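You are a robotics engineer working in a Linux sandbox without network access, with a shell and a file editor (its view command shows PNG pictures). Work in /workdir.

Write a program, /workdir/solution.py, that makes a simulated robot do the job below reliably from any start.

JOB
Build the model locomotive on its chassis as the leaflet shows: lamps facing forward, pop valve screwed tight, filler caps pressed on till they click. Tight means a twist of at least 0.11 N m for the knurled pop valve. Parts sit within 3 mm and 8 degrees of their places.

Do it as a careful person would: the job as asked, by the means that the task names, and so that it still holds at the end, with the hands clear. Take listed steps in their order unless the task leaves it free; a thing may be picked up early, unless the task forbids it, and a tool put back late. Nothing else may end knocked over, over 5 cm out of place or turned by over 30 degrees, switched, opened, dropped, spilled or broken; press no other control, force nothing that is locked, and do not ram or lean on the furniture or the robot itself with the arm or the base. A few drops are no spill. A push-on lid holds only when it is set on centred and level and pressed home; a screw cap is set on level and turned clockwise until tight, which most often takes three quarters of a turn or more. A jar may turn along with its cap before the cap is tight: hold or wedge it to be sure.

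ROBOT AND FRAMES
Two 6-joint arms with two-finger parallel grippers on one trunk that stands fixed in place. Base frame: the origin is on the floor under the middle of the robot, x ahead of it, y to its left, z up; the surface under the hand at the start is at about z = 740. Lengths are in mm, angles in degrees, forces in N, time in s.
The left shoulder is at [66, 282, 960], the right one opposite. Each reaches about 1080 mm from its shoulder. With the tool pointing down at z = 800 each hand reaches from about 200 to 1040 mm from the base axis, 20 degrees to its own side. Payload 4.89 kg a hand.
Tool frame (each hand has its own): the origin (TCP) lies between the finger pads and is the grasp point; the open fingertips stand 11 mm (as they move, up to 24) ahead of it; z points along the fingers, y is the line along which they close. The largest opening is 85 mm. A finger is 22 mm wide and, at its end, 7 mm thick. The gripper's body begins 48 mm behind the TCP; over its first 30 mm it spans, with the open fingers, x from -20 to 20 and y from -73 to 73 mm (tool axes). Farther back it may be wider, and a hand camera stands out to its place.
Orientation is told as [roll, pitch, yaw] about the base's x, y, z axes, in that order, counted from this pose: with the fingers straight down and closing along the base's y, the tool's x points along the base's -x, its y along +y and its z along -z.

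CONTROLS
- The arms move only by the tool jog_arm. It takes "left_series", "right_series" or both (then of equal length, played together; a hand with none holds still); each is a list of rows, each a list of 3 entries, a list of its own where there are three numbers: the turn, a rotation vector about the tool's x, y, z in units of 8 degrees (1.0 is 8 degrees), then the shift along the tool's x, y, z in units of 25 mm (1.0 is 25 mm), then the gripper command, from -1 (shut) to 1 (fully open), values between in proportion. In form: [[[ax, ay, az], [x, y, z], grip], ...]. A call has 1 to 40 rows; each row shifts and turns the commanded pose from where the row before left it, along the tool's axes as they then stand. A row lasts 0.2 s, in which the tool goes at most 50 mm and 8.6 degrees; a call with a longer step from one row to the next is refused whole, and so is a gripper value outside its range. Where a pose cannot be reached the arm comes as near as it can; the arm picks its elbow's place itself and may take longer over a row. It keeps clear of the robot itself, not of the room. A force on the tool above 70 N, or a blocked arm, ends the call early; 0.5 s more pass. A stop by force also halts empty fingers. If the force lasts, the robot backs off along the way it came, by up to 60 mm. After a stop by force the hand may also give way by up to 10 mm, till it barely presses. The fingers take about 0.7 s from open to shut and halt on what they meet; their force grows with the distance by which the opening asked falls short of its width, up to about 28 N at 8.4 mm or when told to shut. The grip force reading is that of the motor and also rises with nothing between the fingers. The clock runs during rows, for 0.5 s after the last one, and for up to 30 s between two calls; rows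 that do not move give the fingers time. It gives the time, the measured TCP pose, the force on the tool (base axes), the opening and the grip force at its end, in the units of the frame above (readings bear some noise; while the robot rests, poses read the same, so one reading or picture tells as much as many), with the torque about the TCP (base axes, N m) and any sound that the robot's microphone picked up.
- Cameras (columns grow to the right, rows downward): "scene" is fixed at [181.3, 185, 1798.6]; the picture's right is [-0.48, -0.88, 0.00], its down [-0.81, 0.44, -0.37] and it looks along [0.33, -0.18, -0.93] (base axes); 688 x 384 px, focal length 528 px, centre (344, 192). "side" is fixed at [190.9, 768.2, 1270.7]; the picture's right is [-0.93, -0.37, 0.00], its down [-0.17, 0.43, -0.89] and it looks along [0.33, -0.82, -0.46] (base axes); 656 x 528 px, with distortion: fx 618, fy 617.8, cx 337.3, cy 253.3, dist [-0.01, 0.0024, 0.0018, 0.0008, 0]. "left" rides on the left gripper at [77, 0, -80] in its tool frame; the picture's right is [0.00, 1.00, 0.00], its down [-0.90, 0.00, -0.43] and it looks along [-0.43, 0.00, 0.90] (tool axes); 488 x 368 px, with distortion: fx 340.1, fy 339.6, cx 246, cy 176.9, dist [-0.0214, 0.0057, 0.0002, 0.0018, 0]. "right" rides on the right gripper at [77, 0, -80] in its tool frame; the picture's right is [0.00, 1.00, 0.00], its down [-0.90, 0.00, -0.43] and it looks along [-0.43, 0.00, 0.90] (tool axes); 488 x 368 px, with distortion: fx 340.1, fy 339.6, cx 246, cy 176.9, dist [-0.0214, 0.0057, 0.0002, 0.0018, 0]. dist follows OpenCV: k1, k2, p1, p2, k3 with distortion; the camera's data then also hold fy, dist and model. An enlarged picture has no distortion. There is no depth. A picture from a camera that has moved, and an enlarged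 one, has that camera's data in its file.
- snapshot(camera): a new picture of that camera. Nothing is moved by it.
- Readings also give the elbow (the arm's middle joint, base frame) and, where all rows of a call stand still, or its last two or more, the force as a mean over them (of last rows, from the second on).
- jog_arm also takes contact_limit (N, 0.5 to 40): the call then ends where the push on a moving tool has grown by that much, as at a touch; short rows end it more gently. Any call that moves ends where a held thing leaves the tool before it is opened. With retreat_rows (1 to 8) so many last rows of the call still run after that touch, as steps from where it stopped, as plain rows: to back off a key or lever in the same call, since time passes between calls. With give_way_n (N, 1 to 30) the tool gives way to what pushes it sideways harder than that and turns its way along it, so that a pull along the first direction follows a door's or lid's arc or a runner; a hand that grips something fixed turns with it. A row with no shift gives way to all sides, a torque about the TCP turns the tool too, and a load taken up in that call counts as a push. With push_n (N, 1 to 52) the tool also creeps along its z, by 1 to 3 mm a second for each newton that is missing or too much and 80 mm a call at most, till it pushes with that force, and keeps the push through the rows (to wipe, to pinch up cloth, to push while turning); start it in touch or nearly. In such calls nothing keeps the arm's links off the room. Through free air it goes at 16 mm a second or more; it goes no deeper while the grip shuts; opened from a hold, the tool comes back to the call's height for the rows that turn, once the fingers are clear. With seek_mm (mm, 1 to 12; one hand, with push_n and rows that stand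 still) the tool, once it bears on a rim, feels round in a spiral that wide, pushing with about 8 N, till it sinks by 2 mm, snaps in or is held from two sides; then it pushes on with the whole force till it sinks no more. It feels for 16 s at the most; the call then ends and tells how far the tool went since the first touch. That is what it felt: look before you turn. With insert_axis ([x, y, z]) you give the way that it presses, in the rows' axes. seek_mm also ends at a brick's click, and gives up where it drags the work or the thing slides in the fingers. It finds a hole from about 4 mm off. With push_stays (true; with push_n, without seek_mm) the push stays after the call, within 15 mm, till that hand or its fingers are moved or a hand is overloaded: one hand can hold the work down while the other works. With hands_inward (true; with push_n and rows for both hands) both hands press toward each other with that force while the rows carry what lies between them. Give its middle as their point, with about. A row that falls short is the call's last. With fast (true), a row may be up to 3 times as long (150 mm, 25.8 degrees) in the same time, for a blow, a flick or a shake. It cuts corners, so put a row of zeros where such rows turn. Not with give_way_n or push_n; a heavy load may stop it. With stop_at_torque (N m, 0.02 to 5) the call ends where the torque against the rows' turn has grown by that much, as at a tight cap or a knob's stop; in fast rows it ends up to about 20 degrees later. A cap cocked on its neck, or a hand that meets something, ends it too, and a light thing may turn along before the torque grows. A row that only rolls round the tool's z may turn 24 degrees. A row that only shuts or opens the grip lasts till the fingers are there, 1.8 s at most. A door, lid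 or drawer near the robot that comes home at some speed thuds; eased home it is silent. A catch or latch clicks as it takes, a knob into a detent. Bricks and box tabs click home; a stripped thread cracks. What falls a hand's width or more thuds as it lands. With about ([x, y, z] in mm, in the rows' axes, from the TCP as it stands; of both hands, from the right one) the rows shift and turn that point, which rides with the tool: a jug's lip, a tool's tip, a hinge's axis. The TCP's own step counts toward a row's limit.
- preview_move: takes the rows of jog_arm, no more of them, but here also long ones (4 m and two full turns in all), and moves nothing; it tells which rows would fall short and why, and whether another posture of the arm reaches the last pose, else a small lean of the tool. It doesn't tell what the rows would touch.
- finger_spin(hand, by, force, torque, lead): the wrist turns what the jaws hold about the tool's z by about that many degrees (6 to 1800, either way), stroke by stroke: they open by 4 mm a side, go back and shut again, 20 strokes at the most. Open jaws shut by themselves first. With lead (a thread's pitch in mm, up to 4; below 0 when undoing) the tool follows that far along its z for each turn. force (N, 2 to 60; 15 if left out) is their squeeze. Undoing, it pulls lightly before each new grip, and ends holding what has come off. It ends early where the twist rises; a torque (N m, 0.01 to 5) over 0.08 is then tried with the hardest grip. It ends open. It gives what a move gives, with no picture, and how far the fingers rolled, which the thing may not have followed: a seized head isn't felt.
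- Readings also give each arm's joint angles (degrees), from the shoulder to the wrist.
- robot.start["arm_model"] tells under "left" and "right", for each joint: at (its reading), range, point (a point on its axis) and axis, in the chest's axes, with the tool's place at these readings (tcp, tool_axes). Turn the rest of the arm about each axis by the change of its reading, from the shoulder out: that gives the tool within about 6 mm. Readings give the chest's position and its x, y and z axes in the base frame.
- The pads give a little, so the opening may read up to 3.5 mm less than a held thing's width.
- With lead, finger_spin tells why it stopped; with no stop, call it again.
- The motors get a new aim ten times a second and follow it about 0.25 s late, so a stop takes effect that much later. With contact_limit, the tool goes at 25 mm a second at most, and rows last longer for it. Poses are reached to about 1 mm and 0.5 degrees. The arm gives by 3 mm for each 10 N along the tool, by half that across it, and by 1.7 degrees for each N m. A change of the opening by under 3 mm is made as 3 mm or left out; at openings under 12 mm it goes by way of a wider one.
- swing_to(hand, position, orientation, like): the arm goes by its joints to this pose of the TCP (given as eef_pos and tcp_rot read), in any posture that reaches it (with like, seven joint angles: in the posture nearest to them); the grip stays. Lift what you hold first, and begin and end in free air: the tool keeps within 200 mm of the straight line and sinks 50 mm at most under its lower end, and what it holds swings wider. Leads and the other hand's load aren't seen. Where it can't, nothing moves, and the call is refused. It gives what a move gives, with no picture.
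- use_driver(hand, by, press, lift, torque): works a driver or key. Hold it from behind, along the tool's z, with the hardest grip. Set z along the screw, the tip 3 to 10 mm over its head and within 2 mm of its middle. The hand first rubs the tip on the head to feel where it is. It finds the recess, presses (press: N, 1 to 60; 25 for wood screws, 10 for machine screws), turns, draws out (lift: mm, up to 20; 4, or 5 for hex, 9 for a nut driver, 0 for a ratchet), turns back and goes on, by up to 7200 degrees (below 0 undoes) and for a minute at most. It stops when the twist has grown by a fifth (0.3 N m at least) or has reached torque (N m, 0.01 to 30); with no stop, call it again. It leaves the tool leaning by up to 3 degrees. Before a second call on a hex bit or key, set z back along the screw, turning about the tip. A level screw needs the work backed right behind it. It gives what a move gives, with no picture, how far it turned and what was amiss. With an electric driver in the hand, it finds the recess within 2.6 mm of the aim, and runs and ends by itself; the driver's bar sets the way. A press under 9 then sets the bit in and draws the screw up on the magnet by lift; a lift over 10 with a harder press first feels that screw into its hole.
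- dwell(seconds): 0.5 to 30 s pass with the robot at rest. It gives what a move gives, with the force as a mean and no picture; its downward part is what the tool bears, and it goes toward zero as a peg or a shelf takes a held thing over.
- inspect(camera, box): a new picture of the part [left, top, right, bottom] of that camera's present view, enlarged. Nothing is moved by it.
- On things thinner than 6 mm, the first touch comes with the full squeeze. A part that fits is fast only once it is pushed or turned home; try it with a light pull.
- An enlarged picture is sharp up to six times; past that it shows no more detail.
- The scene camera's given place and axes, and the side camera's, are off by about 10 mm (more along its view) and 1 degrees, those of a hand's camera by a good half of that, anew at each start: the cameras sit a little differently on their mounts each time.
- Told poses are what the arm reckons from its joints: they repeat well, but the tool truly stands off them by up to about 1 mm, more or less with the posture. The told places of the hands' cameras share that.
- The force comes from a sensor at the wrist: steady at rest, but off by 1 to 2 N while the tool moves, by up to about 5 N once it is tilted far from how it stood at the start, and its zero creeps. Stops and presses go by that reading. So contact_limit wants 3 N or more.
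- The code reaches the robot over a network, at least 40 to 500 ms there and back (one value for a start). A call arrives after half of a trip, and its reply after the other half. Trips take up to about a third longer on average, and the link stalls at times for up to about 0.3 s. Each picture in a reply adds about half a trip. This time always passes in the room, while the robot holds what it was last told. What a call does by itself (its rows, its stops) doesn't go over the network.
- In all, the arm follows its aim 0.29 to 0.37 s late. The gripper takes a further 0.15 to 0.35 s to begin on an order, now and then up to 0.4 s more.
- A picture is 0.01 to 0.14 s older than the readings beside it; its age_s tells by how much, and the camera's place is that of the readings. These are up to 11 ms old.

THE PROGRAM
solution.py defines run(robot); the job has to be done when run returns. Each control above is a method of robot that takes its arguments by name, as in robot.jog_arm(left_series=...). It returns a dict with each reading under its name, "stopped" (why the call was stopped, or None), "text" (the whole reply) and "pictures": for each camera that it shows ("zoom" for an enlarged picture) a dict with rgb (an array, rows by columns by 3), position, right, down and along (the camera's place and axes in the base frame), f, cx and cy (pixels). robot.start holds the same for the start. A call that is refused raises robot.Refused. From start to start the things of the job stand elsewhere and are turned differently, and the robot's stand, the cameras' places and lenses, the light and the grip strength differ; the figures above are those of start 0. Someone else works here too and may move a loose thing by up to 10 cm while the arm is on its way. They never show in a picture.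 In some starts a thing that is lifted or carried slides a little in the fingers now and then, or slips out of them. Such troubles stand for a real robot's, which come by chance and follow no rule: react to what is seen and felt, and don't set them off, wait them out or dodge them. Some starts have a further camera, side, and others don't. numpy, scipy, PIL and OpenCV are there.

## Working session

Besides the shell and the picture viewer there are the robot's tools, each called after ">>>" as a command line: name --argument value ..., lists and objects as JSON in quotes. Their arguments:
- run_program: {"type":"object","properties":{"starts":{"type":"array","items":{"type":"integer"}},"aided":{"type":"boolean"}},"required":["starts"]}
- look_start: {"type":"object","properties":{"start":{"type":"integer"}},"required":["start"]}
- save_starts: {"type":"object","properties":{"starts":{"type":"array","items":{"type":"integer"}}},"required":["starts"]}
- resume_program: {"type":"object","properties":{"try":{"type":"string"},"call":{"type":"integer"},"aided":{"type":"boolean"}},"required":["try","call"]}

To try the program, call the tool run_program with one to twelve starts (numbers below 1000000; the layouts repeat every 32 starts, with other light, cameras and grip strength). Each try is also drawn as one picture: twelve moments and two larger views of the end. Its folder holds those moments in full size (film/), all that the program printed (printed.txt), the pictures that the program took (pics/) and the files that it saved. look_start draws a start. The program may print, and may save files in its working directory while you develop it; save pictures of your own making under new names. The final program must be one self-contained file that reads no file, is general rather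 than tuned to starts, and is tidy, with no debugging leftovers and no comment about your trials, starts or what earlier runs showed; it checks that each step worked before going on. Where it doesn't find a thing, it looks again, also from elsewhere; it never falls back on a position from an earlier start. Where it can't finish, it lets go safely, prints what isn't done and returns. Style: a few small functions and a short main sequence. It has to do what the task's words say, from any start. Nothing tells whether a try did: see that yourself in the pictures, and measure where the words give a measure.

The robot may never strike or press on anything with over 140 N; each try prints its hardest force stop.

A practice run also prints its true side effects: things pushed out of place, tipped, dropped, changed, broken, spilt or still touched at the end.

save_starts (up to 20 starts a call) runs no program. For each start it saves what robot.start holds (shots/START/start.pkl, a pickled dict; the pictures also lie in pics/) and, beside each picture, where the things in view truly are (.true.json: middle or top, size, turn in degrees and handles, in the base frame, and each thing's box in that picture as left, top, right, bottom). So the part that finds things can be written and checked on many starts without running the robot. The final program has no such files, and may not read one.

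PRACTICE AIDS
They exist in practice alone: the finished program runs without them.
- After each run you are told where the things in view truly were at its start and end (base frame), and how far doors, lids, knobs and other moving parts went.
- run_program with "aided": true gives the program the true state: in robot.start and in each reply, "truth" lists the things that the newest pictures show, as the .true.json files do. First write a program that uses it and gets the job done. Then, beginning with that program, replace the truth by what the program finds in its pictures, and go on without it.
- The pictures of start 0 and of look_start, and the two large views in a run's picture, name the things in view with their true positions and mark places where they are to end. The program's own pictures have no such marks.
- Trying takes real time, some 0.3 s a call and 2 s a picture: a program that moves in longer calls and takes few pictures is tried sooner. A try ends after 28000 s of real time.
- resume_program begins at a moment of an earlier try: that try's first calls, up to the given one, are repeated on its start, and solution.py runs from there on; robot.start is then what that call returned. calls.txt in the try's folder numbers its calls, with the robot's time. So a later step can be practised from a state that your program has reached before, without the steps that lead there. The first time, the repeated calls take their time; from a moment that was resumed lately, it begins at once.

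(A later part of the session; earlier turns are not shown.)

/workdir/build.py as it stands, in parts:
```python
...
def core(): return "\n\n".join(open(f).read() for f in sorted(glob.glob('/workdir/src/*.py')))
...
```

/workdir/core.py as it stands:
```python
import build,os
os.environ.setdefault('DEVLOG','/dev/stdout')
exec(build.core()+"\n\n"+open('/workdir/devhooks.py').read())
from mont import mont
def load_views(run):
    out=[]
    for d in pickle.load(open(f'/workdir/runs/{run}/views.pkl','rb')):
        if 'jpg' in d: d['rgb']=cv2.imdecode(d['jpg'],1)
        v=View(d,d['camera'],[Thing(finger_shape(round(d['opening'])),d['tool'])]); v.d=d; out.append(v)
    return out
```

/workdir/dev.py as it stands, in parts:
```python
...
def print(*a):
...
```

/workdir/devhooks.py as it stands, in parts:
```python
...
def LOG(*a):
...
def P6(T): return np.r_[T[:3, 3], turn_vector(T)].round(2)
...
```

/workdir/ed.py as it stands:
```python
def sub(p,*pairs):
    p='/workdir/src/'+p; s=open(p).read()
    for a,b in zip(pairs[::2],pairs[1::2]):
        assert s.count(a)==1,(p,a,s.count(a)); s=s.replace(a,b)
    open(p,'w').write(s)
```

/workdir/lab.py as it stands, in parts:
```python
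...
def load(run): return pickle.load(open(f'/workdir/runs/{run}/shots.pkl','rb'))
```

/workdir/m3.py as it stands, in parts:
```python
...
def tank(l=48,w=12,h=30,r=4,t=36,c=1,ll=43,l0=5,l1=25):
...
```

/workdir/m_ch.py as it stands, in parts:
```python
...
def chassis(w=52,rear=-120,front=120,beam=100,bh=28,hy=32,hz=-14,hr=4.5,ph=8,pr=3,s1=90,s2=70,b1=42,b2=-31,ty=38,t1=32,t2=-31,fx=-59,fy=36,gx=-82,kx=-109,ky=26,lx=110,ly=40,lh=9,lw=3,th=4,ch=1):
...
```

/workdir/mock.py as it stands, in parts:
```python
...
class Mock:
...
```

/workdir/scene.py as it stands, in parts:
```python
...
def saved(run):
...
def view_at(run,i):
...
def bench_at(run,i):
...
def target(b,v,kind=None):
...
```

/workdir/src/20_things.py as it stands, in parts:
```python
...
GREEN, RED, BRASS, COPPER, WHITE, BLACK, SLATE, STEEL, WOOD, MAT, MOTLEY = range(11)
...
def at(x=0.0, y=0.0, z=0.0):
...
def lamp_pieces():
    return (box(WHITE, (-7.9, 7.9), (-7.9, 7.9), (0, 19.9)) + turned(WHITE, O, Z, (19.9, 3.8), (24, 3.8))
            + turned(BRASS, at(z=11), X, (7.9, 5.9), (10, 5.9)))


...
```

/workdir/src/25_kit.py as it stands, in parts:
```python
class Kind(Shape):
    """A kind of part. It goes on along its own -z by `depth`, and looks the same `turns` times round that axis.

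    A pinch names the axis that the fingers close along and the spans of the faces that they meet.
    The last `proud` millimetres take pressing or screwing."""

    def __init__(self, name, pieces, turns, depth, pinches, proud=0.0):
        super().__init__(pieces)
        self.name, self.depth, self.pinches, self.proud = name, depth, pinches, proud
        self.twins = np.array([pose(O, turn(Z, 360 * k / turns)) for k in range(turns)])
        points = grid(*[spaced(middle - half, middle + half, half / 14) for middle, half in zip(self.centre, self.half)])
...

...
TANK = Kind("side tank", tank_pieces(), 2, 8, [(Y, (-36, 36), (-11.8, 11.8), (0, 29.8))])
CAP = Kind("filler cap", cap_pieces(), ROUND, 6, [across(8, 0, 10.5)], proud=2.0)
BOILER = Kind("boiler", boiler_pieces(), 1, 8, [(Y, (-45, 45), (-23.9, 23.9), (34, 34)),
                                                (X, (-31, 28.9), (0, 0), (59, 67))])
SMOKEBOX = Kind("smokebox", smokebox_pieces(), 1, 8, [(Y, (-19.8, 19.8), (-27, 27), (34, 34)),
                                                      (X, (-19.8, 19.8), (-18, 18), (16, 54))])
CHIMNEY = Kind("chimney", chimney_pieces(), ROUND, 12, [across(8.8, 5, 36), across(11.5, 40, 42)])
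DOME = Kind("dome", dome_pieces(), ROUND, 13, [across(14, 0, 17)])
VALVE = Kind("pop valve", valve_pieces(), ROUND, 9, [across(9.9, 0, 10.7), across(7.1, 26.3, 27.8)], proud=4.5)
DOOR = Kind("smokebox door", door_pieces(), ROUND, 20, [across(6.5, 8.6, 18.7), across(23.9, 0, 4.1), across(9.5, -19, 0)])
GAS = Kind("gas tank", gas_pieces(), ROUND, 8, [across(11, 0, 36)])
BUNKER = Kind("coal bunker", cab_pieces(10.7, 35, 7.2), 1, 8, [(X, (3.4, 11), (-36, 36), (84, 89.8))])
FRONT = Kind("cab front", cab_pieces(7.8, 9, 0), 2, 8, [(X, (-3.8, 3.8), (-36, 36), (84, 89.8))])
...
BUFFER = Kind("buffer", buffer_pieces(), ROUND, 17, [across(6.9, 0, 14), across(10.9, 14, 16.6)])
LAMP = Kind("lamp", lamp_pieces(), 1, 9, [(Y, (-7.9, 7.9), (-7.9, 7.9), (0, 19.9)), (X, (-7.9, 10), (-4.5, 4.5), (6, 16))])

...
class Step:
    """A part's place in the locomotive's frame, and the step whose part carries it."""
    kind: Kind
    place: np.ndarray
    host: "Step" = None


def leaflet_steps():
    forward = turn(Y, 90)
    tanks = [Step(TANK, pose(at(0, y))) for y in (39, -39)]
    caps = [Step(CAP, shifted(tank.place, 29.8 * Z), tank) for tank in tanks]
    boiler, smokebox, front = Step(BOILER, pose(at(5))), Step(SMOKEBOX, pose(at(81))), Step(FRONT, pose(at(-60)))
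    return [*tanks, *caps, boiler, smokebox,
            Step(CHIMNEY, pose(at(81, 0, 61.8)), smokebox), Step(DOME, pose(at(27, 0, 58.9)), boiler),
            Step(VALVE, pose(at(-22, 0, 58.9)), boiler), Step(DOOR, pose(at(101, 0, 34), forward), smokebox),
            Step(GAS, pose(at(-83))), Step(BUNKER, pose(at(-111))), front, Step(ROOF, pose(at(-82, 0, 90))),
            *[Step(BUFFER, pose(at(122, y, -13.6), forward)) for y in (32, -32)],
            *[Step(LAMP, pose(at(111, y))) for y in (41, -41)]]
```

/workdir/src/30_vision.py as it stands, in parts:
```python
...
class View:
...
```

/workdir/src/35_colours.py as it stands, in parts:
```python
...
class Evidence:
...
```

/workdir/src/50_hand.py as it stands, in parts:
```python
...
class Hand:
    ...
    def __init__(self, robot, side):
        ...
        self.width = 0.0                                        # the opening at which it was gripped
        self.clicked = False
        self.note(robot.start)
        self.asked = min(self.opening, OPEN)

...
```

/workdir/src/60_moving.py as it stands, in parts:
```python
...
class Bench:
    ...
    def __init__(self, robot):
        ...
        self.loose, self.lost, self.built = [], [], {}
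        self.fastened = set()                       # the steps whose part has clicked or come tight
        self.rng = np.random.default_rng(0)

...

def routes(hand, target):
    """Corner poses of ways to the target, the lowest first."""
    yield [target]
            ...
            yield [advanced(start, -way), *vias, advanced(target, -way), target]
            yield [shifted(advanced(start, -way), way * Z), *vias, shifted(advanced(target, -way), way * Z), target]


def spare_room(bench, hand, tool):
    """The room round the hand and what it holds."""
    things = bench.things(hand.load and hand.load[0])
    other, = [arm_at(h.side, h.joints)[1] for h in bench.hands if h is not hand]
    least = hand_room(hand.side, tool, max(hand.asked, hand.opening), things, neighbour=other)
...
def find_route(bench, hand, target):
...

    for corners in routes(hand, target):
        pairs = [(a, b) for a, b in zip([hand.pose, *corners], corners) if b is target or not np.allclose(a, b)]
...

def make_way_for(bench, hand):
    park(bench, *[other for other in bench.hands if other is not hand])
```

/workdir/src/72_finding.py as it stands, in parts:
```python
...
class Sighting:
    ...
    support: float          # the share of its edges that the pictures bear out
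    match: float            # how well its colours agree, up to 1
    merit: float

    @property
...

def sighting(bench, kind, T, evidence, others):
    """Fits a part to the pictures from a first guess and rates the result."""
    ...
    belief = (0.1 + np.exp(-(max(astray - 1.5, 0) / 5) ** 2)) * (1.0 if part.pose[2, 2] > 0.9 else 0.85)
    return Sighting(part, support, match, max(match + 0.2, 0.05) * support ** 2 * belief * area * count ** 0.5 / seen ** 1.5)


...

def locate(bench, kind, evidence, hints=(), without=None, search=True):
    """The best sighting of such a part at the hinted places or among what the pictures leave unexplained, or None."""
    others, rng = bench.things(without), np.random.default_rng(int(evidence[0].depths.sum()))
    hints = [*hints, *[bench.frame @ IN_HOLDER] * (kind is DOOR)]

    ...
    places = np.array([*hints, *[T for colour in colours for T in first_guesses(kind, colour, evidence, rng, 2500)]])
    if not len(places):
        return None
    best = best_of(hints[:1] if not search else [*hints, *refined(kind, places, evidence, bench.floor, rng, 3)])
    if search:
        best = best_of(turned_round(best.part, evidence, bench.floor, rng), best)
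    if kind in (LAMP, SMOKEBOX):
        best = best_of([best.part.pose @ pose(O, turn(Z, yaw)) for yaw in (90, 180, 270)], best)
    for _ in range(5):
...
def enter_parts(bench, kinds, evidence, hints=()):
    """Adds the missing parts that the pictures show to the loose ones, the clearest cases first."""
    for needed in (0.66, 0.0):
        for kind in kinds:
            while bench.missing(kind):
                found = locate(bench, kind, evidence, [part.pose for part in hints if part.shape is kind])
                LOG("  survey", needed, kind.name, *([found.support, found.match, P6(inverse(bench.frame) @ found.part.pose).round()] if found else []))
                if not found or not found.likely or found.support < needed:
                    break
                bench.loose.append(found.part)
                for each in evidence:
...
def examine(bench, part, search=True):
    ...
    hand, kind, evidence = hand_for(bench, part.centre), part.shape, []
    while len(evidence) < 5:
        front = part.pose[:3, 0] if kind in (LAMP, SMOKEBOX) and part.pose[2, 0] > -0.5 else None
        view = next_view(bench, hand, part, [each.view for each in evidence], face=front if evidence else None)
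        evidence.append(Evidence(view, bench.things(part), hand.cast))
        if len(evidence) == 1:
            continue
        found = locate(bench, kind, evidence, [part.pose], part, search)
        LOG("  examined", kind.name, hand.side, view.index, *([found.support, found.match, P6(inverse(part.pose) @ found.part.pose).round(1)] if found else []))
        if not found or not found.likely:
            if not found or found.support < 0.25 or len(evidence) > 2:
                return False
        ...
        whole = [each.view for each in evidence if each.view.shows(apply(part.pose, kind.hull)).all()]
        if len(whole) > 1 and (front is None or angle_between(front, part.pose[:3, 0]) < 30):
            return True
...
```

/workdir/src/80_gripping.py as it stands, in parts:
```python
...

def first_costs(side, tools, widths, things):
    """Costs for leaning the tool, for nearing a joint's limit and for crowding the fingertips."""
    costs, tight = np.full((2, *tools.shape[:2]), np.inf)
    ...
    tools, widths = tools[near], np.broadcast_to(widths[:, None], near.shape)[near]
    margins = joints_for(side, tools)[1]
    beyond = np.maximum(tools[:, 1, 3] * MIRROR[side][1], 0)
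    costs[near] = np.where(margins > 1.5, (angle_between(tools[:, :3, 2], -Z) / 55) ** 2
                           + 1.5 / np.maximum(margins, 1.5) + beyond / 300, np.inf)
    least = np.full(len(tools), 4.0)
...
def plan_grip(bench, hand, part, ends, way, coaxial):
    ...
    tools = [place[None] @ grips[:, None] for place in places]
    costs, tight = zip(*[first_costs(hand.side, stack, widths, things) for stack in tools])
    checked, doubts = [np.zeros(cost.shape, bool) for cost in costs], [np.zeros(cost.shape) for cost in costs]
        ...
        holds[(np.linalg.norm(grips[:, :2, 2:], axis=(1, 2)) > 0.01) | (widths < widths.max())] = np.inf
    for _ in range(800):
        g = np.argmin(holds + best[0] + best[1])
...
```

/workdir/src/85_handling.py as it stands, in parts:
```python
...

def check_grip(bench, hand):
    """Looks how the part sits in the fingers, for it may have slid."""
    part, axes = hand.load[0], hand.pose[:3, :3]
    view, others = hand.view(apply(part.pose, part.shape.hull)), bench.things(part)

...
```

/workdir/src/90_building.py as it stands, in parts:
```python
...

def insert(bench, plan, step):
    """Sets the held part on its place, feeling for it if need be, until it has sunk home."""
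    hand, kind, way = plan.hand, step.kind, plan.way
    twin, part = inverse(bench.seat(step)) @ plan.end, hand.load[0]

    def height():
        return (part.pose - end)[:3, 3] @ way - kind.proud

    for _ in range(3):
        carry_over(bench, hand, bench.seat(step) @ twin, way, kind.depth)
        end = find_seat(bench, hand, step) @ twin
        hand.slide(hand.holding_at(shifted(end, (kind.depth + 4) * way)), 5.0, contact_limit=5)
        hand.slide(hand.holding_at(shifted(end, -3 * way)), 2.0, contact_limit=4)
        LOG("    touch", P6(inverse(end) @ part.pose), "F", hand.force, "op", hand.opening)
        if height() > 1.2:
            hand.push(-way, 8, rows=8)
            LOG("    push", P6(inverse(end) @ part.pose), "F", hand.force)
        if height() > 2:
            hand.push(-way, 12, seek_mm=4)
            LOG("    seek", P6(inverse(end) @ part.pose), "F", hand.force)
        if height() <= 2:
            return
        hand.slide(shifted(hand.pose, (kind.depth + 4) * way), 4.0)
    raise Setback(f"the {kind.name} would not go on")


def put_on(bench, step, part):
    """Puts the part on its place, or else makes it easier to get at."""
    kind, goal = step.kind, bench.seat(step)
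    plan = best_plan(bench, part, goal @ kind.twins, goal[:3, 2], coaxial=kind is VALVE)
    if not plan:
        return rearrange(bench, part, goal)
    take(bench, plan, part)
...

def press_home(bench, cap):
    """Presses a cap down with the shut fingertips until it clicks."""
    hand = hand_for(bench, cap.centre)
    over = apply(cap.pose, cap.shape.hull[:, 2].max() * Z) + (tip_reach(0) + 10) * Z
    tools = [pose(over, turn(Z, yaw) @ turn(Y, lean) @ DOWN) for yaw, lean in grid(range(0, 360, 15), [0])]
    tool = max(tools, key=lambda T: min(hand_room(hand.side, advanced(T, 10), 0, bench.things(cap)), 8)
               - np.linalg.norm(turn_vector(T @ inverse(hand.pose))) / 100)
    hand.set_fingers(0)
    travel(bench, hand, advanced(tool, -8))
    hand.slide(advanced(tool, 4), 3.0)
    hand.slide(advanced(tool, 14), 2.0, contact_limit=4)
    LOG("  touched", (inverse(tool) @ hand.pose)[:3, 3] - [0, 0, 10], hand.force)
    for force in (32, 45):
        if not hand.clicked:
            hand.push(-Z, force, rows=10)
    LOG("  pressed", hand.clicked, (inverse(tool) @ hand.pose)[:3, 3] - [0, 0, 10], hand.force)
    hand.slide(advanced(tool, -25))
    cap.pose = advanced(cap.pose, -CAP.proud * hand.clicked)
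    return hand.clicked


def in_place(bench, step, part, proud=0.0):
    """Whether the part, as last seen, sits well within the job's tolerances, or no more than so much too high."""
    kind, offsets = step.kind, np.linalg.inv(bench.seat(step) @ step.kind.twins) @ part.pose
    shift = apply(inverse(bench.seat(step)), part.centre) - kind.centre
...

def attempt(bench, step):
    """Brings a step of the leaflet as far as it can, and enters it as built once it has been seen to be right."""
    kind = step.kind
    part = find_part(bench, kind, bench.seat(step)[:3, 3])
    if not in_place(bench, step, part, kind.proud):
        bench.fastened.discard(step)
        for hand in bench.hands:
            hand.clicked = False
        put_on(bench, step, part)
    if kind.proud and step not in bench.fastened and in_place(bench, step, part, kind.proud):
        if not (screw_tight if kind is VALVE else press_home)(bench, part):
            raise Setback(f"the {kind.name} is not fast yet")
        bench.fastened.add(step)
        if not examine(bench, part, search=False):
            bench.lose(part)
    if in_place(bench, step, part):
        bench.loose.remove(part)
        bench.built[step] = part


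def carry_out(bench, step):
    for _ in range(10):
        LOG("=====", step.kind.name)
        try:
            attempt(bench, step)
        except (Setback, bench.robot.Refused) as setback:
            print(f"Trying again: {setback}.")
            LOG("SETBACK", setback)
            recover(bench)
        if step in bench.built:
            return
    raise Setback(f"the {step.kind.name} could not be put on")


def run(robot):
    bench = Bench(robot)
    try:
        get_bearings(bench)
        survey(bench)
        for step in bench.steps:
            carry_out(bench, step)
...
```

View /workdir/v/a.png

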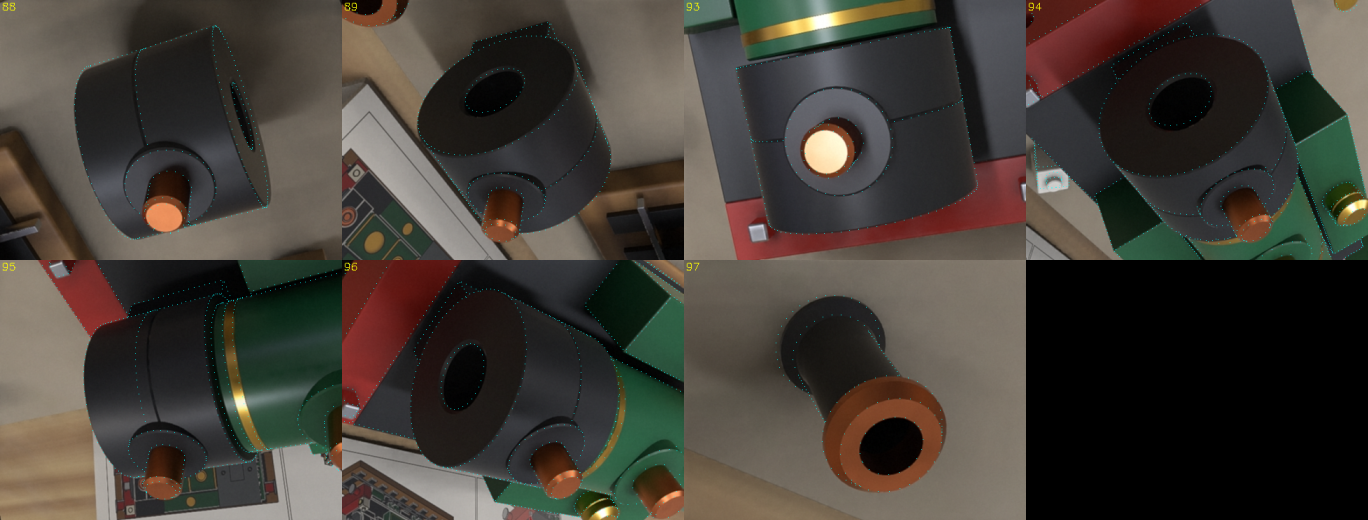

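```bash
cd /workdir && cp -r src src_ctx4 && cat > e1.py <<'EOF'
from ed import sub
sub('20_things.py',"turned(BRASS, at(z=11), X, (7.9, 5.9), (10, 5.9)))","turned(BRASS, at(z=11), X, (7.9, 5.9), (9.4, 5.9), (10.1, 5.1)))")
sub('25_kit.py','''    The last `proud` millimetres take pressing or screwing."""

    def __init__(self, name, pieces, turns, depth, pinches, proud=0.0):
        super().__init__(pieces)
        self.name, self.depth, self.pinches, self.proud = name, depth, pinches, proud
''','''    The last `proud` millimetres take pressing or screwing. A badge lists points within the round mark that
    tells the part's front, and points beside it."""

    def __init__(self, name, pieces, turns, depth, pinches, proud=0.0, badge=None):
        super().__init__(pieces)
        self.name, self.depth, self.pinches, self.proud, self.badge = name, depth, pinches, proud, badge
''',
'''                                                      (X, (-19.8, 19.8), (-18, 18), (16, 54))])''',
'''                                                      (X, (-19.8, 19.8), (-18, 18), (16, 54))],
                badge=(at(19.8, 0, 34) + 6 * spokes(X, 12), at(19.8, 0, 34) + 15 * spokes(X, 12)))''',
'''LAMP = Kind("lamp", lamp_pieces(), 1, 9, [(Y, (-7.9, 7.9), (-7.9, 7.9), (0, 19.9)), (X, (-7.9, 10), (-4.5, 4.5), (6, 16))])''',
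'''LAMP = Kind("lamp", lamp_pieces(), 1, 9, [(Y, (-7.9, 7.9), (-7.9, 7.9), (0, 19.9)), (X, (-7.9, 10), (-4.5, 4.5), (6, 16))],
            badge=(at(10.1, 0, 11) + 2.5 * spokes(X, 12), grid([7.9], (-6, 6), (2, 3, 4, 17, 18))))''')
sub('72_finding.py','''def sighting(bench''','''def badge_contrasts(part, views, others):
    """How strongly the mark on the part's front stands out in each picture that shows that side."""
    contrasts = []
    for view in views if part.shape.badge else ():
        spots = [apply(part.pose, points) for points in part.shape.badge]
        spots = [points[view.shows(points) & ~hidden(view.eye, points, [part, *others, *view.riders])] for points in spots]
        if angle_between(view.eye - part.centre, part.pose[:3, 0]) < 72 and min(map(len, spots)) > 4:
            inside, beside = (np.median(view.tones[tuple(view.project(points).round().astype(int).T[::-1])], 0)
                              for points in spots)
            contrasts.append((inside, beside, angle_between(view.eye - part.centre, part.pose[:3, 0])))
    return contrasts


def sighting(bench''')
EOF
python3 e1.py; cat > t22.py <<'EOF'
import core,sys
from core import *
exec(open('scene.py').read())
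for run in sys.argv[1:]:
    D=saved(run)
    for kind in (SMOKEBOX,LAMP):
        # state after the first survey
        i0=next(i for i,d in enumerate(D) if d['known']); b=bench_at(run,i0)
        for p in [p for p in b.loose if p.shape is kind]:
            rows=[]
            for yaw in (0,90,180,270) if kind is LAMP else (0,180):
                q=Thing(kind,p.pose@pose(O,turn(Z,yaw))); V=[view_at(run,i) for i in range(12,i0) if 'overlook' in D[i]['by']]
                print(run,kind.name,yaw,[( (a-b_).round(2).tolist(),round(c)) for a,b_,c in badge_contrasts(q,V,b.things(p))])
        for i,d in enumerate(D):
            if 'examine' in d['by'] and i+2<len(D):
                v=view_at(run,i); b=bench_at(run,i); p=target(b,v)
                if p.shape is kind:
                    T=fit_edges(kind,p.pose,[v],b.things(p))
                    print(' ',i,kind.name,[(yaw,(a-b_).round(2).tolist(),round(c)) for yaw in ((0,90,180,270) if kind is LAMP else (0,180)) for a,b_,c in badge_contrasts(Thing(kind,T@pose(O,turn(Z,yaw))),[v],b.things(p))])
EOF
export OMP_NUM_THREADS=1 OPENBLAS_NUM_THREADS=1; python3 t22.py 016_start0 016_start1 | cut -c1-220
```

```text
016_start0 smokebox 0 [([-0.7099999785423279, -0.6800000071525574, -0.6000000238418579], 69), ([-0.6299999952316284, -0.5799999833106995, -0.4699999988079071], 71)]
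016_start0 smokebox 180 [([0.009999999776482582, 0.009999999776482582, 0.009999999776482582], 68)]
  88 smokebox []
  89 smokebox [(0, [-0.49000000953674316, -0.46000000834465027, -0.4000000059604645], 51)]
  93 smokebox []
  94 smokebox [(0, [-0.6399999856948853, -0.5, -0.4300000071525574], 42)]
  95 smokebox []
  96 smokebox [(0, [-0.6299999952316284, -0.5, -0.41999998688697815], 50)]
016_start0 lamp 0 []
016_start0 lamp 90 []
016_start0 lamp 180 []
016_start0 lamp 270 []
016_start0 lamp 0 []
016_start0 lamp 90 [([-0.5699999928474426, -0.5899999737739563, -0.6299999952316284], 50)]
016_start0 lamp 180 []
016_start0 lamp 270 []
  234 lamp [(270, [-0.03999999910593033, -0.03999999910593033, -0.03999999910593033], 66)]
  235 lamp [(0, [0.18000000715255737, 0.14000000059604645, -0.11999999731779099], 43)]
  236 lamp []
  237 lamp [(0, [0.1899999976158142, 0.15000000596046448, -0.10999999940395355], 43)]
  238 lamp []
  239 lamp [(0, [0.18000000715255737, 0.14000000059604645, -0.12999999523162842], 43)]
  240 lamp []
  241 lamp [(0, [0.18000000715255737, 0.14000000059604645, -0.11999999731779099], 43)]
  242 lamp []
  243 lamp [(0, [0.1899999976158142, 0.14000000059604645, -0.10999999940395355], 43)]
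  244 lamp []
  245 lamp [(0, [0.18000000715255737, 0.14000000059604645, -0.11999999731779099], 43)]
  246 lamp []
  247 lamp [(0, [0.1899999976158142, 0.14000000059604645, -0.10000000149011612], 43)]
  248 lamp []
  249 lamp [(0, [0.1899999976158142, 0.14000000059604645, -0.10999999940395355], 43)]
  250 lamp []
  251 lamp [(0, [0.18000000715255737, 0.12999999523162842, -0.12999999523162842], 43)]
  255 lamp [(0, [0.10999999940395355, 0.07000000029802322, -0.1899999976158142], 71), (270, [-0.15000000596046448, -0.14000000059604645, -0.15000000596046448], 69)]
  256 lamp [(0, [0.2199999988079071, 0.1599999964237213, -0.15000000596046448], 44)]
  260 lamp []
  261 lamp [(0, [0.17000000178813934, 0.12999999523162842, -0.1899999976158142], 50), (270, [-0.11999999731779099, -0.10999999940395355, -0.10999999940395355], 70)]
  262 lamp [(270, [0.009999999776482582, 0.019999999552965164, 0.009999999776482582], 63)]
  263 lamp [(0, [0.1599999964237213, 0.12999999523162842, -0.1599999964237213], 44)]
016_start1 smokebox 0 [([-0.550000011920929, -0.5299999713897705, -0.5099999904632568], 49), ([-0.5, -0.4699999988079071, -0.38999998569488525], 57)]
016_start1 smokebox 180 []
016_start1 lamp 0 [([0.09000000357627869, 0.05000000074505806, -0.05999999865889549], 60)]
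016_start1 lamp 90 [([0.05000000074505806, 0.05000000074505806, 0.05999999865889549], 68), ([-0.019999999552965164, -0.009999999776482582, 0.019999999552965164], 67)]
016_start1 lamp 180 [([0.07000000029802322, 0.05999999865889549, 0.05999999865889549], 57)]
016_start1 lamp 270 []
016_start1 lamp 0 [([0.09000000357627869, 0.03999999910593033, -0.27000001072883606], 36), ([0.029999999329447746, -0.019999999552965164, -0.3199999928474426], 14)]
016_start1 lamp 90 []
016_start1 lamp 180 []
016_start1 lamp 270 [([-0.05999999865889549, -0.05000000074505806, -0.05000000074505806], 54)]
```

```bash
cd /workdir && cat > e2.py <<'EOF'
from ed import sub
sub('25_kit.py','''    The last `proud` millimetres take pressing or screwing. A badge lists points within the round mark that
    tells the part's front, and points beside it."""''','''    The last `proud` millimetres take pressing or screwing. A badge is the round mark that tells the part's front:
    points within it, points beside it, and weights that bring the difference of their tones to about 1."""''',
'''at(19.8, 0, 34) + 15 * spokes(X, 12)))''','''at(19.8, 0, 34) + 15 * spokes(X, 12), at(-1, -1, -1)))''',
'''grid([7.9], (-6, 6), (2, 3, 4, 17, 18))))''','''grid([7.9], (-6, 6), (2, 3, 4, 17, 18)), at(5, 0, -5)))''',
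'''    tanks = [Step(TANK, pose(at(0, y))) for y in (39, -39)]
    caps = [Step(CAP, shifted(tank.place, 29.8 * Z), tank) for tank in tanks]
    boiler, smokebox, front = Step(BOILER, pose(at(5))), Step(SMOKEBOX, pose(at(81))), Step(FRONT, pose(at(-60)))
    return [*tanks, *caps, boiler, smokebox,
            Step(CHIMNEY, pose(at(81, 0, 61.8)), smokebox), Step(DOME, pose(at(27, 0, 58.9)), boiler),
            Step(VALVE, pose(at(-22, 0, 58.9)), boiler), Step(DOOR, pose(at(101, 0, 34), forward), smokebox),
            Step(GAS, pose(at(-83))), Step(BUNKER, pose(at(-111))), front, Step(ROOF, pose(at(-82, 0, 90))),
            *[Step(BUFFER, pose(at(122, y, -13.6), forward)) for y in (32, -32)],
            *[Step(LAMP, pose(at(111, y))) for y in (41, -41)]]''',
'''    places = [(TANK, 0, 39, 0.6), (TANK, 0, -39, 0.6), (CAP, 0, 39, 30.6), (CAP, 0, -39, 30.6), (BOILER, 5, 0, 0.6),
              (SMOKEBOX, 81, 0, 0.6), (CHIMNEY, 81, 0, 62.4), (DOME, 27, 0, 59.7), (VALVE, -22, 0, 59.7),
              (DOOR, 101, 0, 34.3), (GAS, -83, 0, 0.6), (BUNKER, -111, 0, 0.6), (FRONT, -60, 0, 0.6), (ROOF, -82, 0, 90.6),
              (BUFFER, 122, 32, -13.8), (BUFFER, 122, -32, -13.8), (LAMP, 111, 41, 0.6), (LAMP, 111, -41, 0.6)]
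    return [Step(kind, pose(position, turn(Y, 90 * (kind in (DOOR, BUFFER))))) for kind, *position in places]''',
'''    forward = turn(Y, 90)
''','',
'''"""A part's place in the locomotive's frame, and the step whose part carries it."""''','''"""A part and its place in the locomotive's frame."""''',
'''    host: "Step" = None
''','')
sub('50_hand.py','''        self.clicked = False
''','''        self.tried = []                                         # tool poses of the grips that came to nothing
        self.clicked = False
''')
sub('60_moving.py','''def routes(hand, target):
    """Corner poses of ways to the target, the lowest first."""''','''def routes(hand, target, rng):
    """Corner poses of ways to the target, the plainest first."""''',
'''            yield [shifted(advanced(start, -way), way * Z), *vias, shifted(advanced(target, -way), way * Z), target]
''','''            yield [shifted(advanced(start, -way), way * Z), *vias, shifted(advanced(target, -way), way * Z), target]
    for _ in range(60):
        hub = inside[:3, 3] + rng.uniform(-1, 1, 3) * [150, 400, 120]
        backed = [shifted(advanced(T, -rng.uniform(0, 60)), rng.uniform(0, 40) * Z) for T in (start, target)]
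        drawn = [shifted(T, rng.uniform(0, 0.7) * (hub - T[:3, 3]) + rng.uniform(0, 80) * Z) for T in backed]
        yield [backed[0], *drawn, backed[1], target]
''',
'for corners in routes(hand, target):','for corners in routes(hand, target, bench.rng):')
sub('72_finding.py','''    match: float            # how well its colours agree, up to 1
''','''    match: float            # how well its colours agree, up to 1
    front: float            # how clearly its badge shows, up to 1; below zero if that side is seen to be blank
''',
'''def badge_contrasts(part, views, others):
    """How strongly the mark on the part's front stands out in each picture that shows that side."""
    contrasts = []
    for view in views if part.shape.badge else ():
        spots = [apply(part.pose, points) for points in part.shape.badge]
''','''def badge_seen(part, views, others):
    """From 1 where the mark on the part's front stands out to -1 where it is lacking; 0 if no picture shows that side."""
    verdicts = []
    for view in views if part.shape.badge else ():
        spots = [apply(part.pose, points) for points in part.shape.badge[:2]]
''',
'''            contrasts.append((inside, beside, angle_between(view.eye - part.centre, part.pose[:3, 0])))
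    return contrasts
''','''            verdicts.append(np.clip(2 * (inside - beside) @ part.shape.badge[2] - 1, -1, 1))
    return np.mean(verdicts or [0.0])
''',
'''    return Sighting(part, support, match, max(match + 0.2, 0.05) * support ** 2 * belief * area * count ** 0.5 / seen ** 1.5)
''','''    front = badge_seen(part, views, others)
    merit = max(match + 0.2, 0.05) * support ** 2 * belief * 2 ** front * area * count ** 0.5 / seen ** 1.5
    return Sighting(part, support, match, front, merit)
''',
'''def locate(bench, kind, evidence, hints=(), without=None, search=True):''','''def locate(bench, kind, evidence, hints=(), without=None, search=True, duds=()):''',
'''    others, rng = bench.things(without), np.random.default_rng(int(evidence[0].depths.sum()))
''','''    others, rng = bench.things(without), bench.rng
''',
'''    if not len(places):
        return None
''','''    for dud in duds if len(places) else ():
        places = places[np.linalg.norm(places[:, :3, 3] - dud.centre, axis=1) > kind.radius + 30]
    if not len(places):
        return None
''',
'''    if kind in (LAMP, SMOKEBOX):
        best''','''    if kind.badge:
        best''',
'''    for needed in (0.66, 0.0):
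        for kind in kinds:
            while bench.missing(kind):
                found = locate(bench, kind, evidence, [part.pose for part in hints if part.shape is kind])
''','''    hints, duds = list(hints), []
    for needed in (0.66, 0.55, 0.0, 0.0, 0.0, 0.0):
        for kind in kinds:
            while bench.missing(kind):
                found = locate(bench, kind, evidence, [part.pose for part in hints if part.shape is kind],
                               duds=[part for part in duds if part.shape is kind])
''',
'''                if not found or not found.likely or found.support < needed:
                    break
''','''                if found and found.likely and found.support < needed:
                    hints.append(found.part)
                elif found and not found.likely and not needed:
                    duds.append(found.part)
                if not found or not found.likely or found.support < needed:
                    break
''',
'''    while len(evidence) < 5:
        front = part.pose[:3, 0] if kind in (LAMP, SMOKEBOX) and part.pose[2, 0] > -0.5 else None
        view = next_view(bench, hand, part, [each.view for each in evidence], face=front if evidence else None)
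        evidence.append(Evidence(view, bench.things(part), hand.cast))
        if len(evidence) == 1:
            continue
''','''    for count in range(1, 6):
        face = part.pose[:3, 0] if kind.badge and evidence and part.pose[2, 0] > -0.5 else None
        view = next_view(bench, hand, part, [each.view for each in evidence], face=face)
        evidence.append(Evidence(view, bench.things(part), hand.cast))
        if count == 1:
            continue
''',
'''[found.support, found.match, P6(inverse(part.pose)''','''[found.support, found.match, found.front, P6(inverse(part.pose)''',
'found.support < 0.25 or len(evidence) > 2:','found.support < 0.25 or count > 2:',
'''        if len(whole) > 1 and (front is None or angle_between(front, part.pose[:3, 0]) < 30):''',
'''        if len(whole) > 1 and (not kind.badge or found.front > 0.3 or part.pose[2, 0] < -0.5 or count > 3):''')
sub('80_gripping.py','''def first_costs(side, tools, widths, things):
    """Costs for leaning the tool, for nearing a joint's limit and for crowding the fingertips."""''',
'''def first_costs(hand, tools, widths, things):
    """Costs for leaning the tool, nearing a joint's limit or repeating a failure, and for crowding the fingertips."""''',
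'''    margins = joints_for(side, tools)[1]
    beyond = np.maximum(tools[:, 1, 3] * MIRROR[side][1], 0)
''','''    margins = joints_for(hand.side, tools)[1]
    beyond = np.maximum(tools[:, 1, 3] * MIRROR[hand.side][1], 0)
    repeats = sum(np.exp(-np.sum(((tools - tried)[:, :3] / [0.6, 0.6, 0.6, 25]) ** 2, (1, 2))) for tried in hand.tried)
''',
'+ beyond / 300, np.inf)','+ beyond / 300 + 0.7 * repeats, np.inf)',
'first_costs(hand.side, stack, widths, things)','first_costs(hand, stack, widths, things)',
'for _ in range(800):','for _ in range(1500):')
sub('85_handling.py','''    make_way_for(bench, hand)
    hand.set_fingers(min(plan.width''','''    hand.tried.append(plan.start @ plan.grip)
    make_way_for(bench, hand)
    hand.set_fingers(min(plan.width''',
'''    check_grip(bench, hand)
    if hand_room(hand.side, hand.holding_at(end), hand.opening, bench.things(hand.load[0])) < -1:
        raise Setback(f"the {hand.load[0].shape.name} has slid too far in the fingers")
''','''    check_grip(bench, hand)
''')
EOF
python3 e2.py && python3 - <<'EOF'
p='/workdir/src/90_building.py'; s=open(p).read()
i=s.index('def insert('); j=s.index('def put_on(')
s=s[:i]+'''def insert(bench, plan, step):
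    """Sets the held part on its place, feeling for it if need be, until it has sunk home."""
    hand, kind, way = plan.hand, step.kind, plan.way
    twin, part = inverse(bench.seat(step)) @ plan.end, hand.load[0]
    hand.tried.append(plan.end @ plan.grip)

    def height():
        return (part.pose - end)[:3, 3] @ way - kind.proud

    for _ in range(3):
        carry_over(bench, hand, bench.seat(step) @ twin, way, kind.depth)
        end = find_seat(bench, hand, step) @ twin
        if hand_room(hand.side, hand.holding_at(end), hand.opening, bench.things(part)) < -1:
            raise Setback(f"the {kind.name} has slid too far in the fingers")
        hand.slide(hand.holding_at(shifted(end, (kind.depth + 4) * way)), 5.0, contact_limit=5)
        hand.slide(hand.holding_at(shifted(end, -3 * way)), 2.0, contact_limit=4)
        LOG("    touch", P6(inverse(end) @ part.pose), "F", hand.force, "op", hand.opening)
        before = np.inf
        while 1.0 < height() < before - 1.5:
            before = height()
            hand.push(-way, 8, rows=8)
            LOG("    push", P6(inverse(end) @ part.pose), "F", hand.force)
        if height() > 1.8:
            hand.push(-way, 12, seek_mm=4)
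            LOG("    seek", P6(inverse(end) @ part.pose), "F", hand.force)
        if height() <= 1.8:
            return hand.tried.clear()
        hand.slide(shifted(hand.pose, (kind.depth + 4) * way), 4.0)
    raise Setback(f"the {kind.name} would not go on")


'''+s[j:]
i=s.index('def press_home('); j=s.index('def in_place(')
s=s[:i]+'''def press_home(bench, cap):
    """Presses a cap down with the shut fingertips; tells whether it has clicked."""
    hand = hand_for(bench, cap.centre)
    over = apply(cap.pose, cap.shape.hull[:, 2].max() * Z) + (tip_reach(0) + 10) * Z
    tool = max((pose(over, turn(Z, yaw) @ DOWN) for yaw in range(0, 360, 15)),
               key=lambda T: min(hand_room(hand.side, advanced(T, 10), 0, bench.things(cap)), 8)
               - np.linalg.norm(turn_vector(T @ inverse(hand.pose))) / 100)
    hand.set_fingers(0)
    travel(bench, hand, advanced(tool, -8))
    hand.slide(advanced(tool, 4), 3.0)
    hand.slide(advanced(tool, 14), 2.0, contact_limit=4)
    LOG("  touched", hand.pose[2, 3] - tip_reach(0) - 13 - bench.frame[2, 3], hand.force)
    for force in (34, 45):
        hand.push(-Z, force, rows=10)
        clicked = any(each.clicked for each in bench.hands)
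        LOG("  pressed", clicked, hand.pose[2, 3] - tip_reach(0) - 13 - bench.frame[2, 3], hand.force)
        if clicked:
            break
    hand.slide(advanced(tool, -25))
    cap.pose = advanced(cap.pose, -CAP.proud * clicked)
    return clicked


'''+s[j:]
i=s.index('def attempt(')
s=s[:i]+'''def attempt(bench, step):
    """Brings a step of the leaflet as far as it can, and enters it as built once it has been seen to be right."""
    kind = step.kind
    part = find_part(bench, kind, bench.seat(step)[:3, 3])
    if not in_place(bench, step, part, kind.proud):
        for hand in bench.hands:
            hand.clicked = False
        put_on(bench, step, part)
    if kind.proud and in_place(bench, step, part, kind.proud):
        if not (screw_tight if kind is VALVE else press_home)(bench, part):
            raise Setback(f"the {kind.name} is not fast yet")
        if not examine(bench, part, search=False):
            bench.lose(part)
    if in_place(bench, step, part):
        bench.loose.remove(part)
        bench.built[step] = part


def carry_out(bench, step):
    """Does one step, starting afresh after each setback."""
    for hand in bench.hands:
        hand.tried.clear()
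    for count in range(12):
        LOG("=====", step.kind.name)
        try:
            if count in (3, 7):
                survey(bench)
            attempt(bench, step)
        except (Setback, bench.robot.Refused) as setback:
            print(f"Trying again: {setback}.")
            LOG("SETBACK", setback)
            recover(bench)
        if step in bench.built:
            return
    raise Setback(f"the {step.kind.name} could not be put on")


def check_model(bench):
    """Looks the model over from all round, and strikes off the steps whose part may have shifted since."""
    hand, views = hand_for(bench, bench.chassis.centre), []
    whole = Thing(Shape(box(MOTLEY, (-125, 140), (-55, 55), (-25, 110))), bench.chassis.pose)
    for face in (at(1, 0, 1), at(0, -1, 1), at(-1, 0, 1), at(0, 1, 3)):
        aim(bench, hand, whole, [], (330, 400), (15, 30, 45), bench.frame[:3, :3] @ face)
        views += hand.quarters()
    for step, part in list(bench.built.items()):
        others = bench.things(part)
        T = fit_edges(part.shape, part.pose, views, others, prior=leeway(3, 4))
        support, count = edge_support(part.shape, T, views, others)
        LOG("  check", step.kind.name, support, count, P6(inverse(part.pose) @ T))
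        if count > 30 and (support < 0.35 or np.linalg.norm(apply(T, part.shape.centre) - part.centre) > 3):
            bench.loose.append(bench.built.pop(step))


def build(bench):
    for _ in range(2):
        for step in bench.steps:
            if step not in bench.built:
                carry_out(bench, step)
        if _ == 0:
            check_model(bench)


def run(robot):
    bench = Bench(robot)
    try:
        get_bearings(bench)
        for _ in range(3):
            if any(map(bench.missing, LARGEST_FIRST)):
                survey(bench)
        build(bench)
    except (Setback, robot.Refused) as setback:
        print(f"Stopped: {setback}.")
    try:
        recover(bench)
        for hand in bench.hands:
            park(bench, hand)
    except (Setback, robot.Refused) as setback:
        print(f"The arms stay where they are: {setback}.")
    undone = [step.kind.name for step in bench.steps if step not in bench.built]
    print("Not done: " + ", ".join(undone) + "." if undone else "The locomotive is built.")
'''
open(p,'w').write(s)
EOF
python3 - <<'EOF'
import sys; sys.path.insert(0,'/workdir')
from ed import sub
sub('60_moving.py','''        self.fastened = set()                       # the steps whose part has clicked or come tight
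''','')
EOF
python3 build.py dev
```

```text
1986 lines
```

```bash
cd /workdir && cat > t23.py <<'EOF'
"""survey on saved views vs truth: t23.py RUN..."""
import core,sys
from core import *
exec(open('scene.py').read())
if not os.environ.get('V'): core.LOG=lambda *a:None
for run in sys.argv[1:]:
    n=int(run.split('start')[1]); D=saved(run); 
    if run<'015':
        V0=load_views(run); V=V0[6:22]+V0[28:]; F=V[-1].d['frame']; bench=Bench(Mock(n%16)); bench.settle(F)
        casts={s:Evidence(V0[0 if s=='right' else 22],bench.things()).cast for s in MIRROR}; E=[Evidence(v,bench.things(),casts[v.d['side']]) for v in V]
    else:
        idx=[i for i,d in enumerate(D) if d['by']=='overlook'][:32]; V=[view_at(run,i) for i in idx]; F=V[-1].d['frame']; bench=Bench(Mock(n%16)); bench.settle(F)
        E=[Evidence(v,bench.things(),v.d['cast']) for v in V]
    off=F[:3,3]-true_frame(n)[:3,3]; TT=true_things(n); t0=time.time()
    enter_parts(bench,LARGEST_FIRST,E); print(run,'time',round(time.time()-t0),'missing',[k.name for k in LARGEST_FIRST if bench.missing(k)])
    for th in bench.loose:
        k=th.shape; d=[np.linalg.norm(np.array(t['centre'])+off-th.centre) for t in TT]; i=np.argmin(d); t=TT[i]
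        tilt=angle_between(th.pose[:3,2],Z); yaw=np.degrees(np.arctan2(th.pose[1,0],th.pose[0,0])); per=360/len(k.twins); dy=(yaw-t['yaw']+per/2)%per-per/2
        bad=(k is not VALVE and d[i]>3 and not(k is CAP and d[i]>25)) or (k not in(DOOR,BUFFER,VALVE) and d[i]<25 and abs(tilt-t['tilt'])>8) or (abs(dy)*(per>20)>8 and t['tilt']<45)
        if bad: print('  %-15s d %5.1f %s tilt %3.0f/%3.0f dyaw %4.0f'%(k.name,d[i],'' if NAMES[t['name']] is k else t['name'],tilt,t['tilt'],dy*(per>20)),P6(inverse(F)@th.pose).round())
EOF
export OMP_NUM_THREADS=1 OPENBLAS_NUM_THREADS=1; ls runs | grep 014; (python3 t23.py 016_start0 014_start0 014_start3 > o1.txt 2>&1 & python3 t23.py 016_start1 014_start1 015_start0 > o2.txt 2>&1; wait); cat o1.txt o2.txt
```

```text
014_start0
014_start1
014_start3
016_start0 time 98 missing []
014_start0 time 48 missing []
014_start3 time 54 missing []
  gas tank        d   3.0  tilt   7/  0 dyaw   -0 [  60. -179.  -74.   -2.   -7.   28.]
016_start1 time 70 missing []
  smokebox door   d   3.1  tilt  53/ 59 dyaw    0 [ 214. -127.  -50.   49.  -24.  -51.]
014_start1 time 49 missing []
015_start0 time 55 missing []
```

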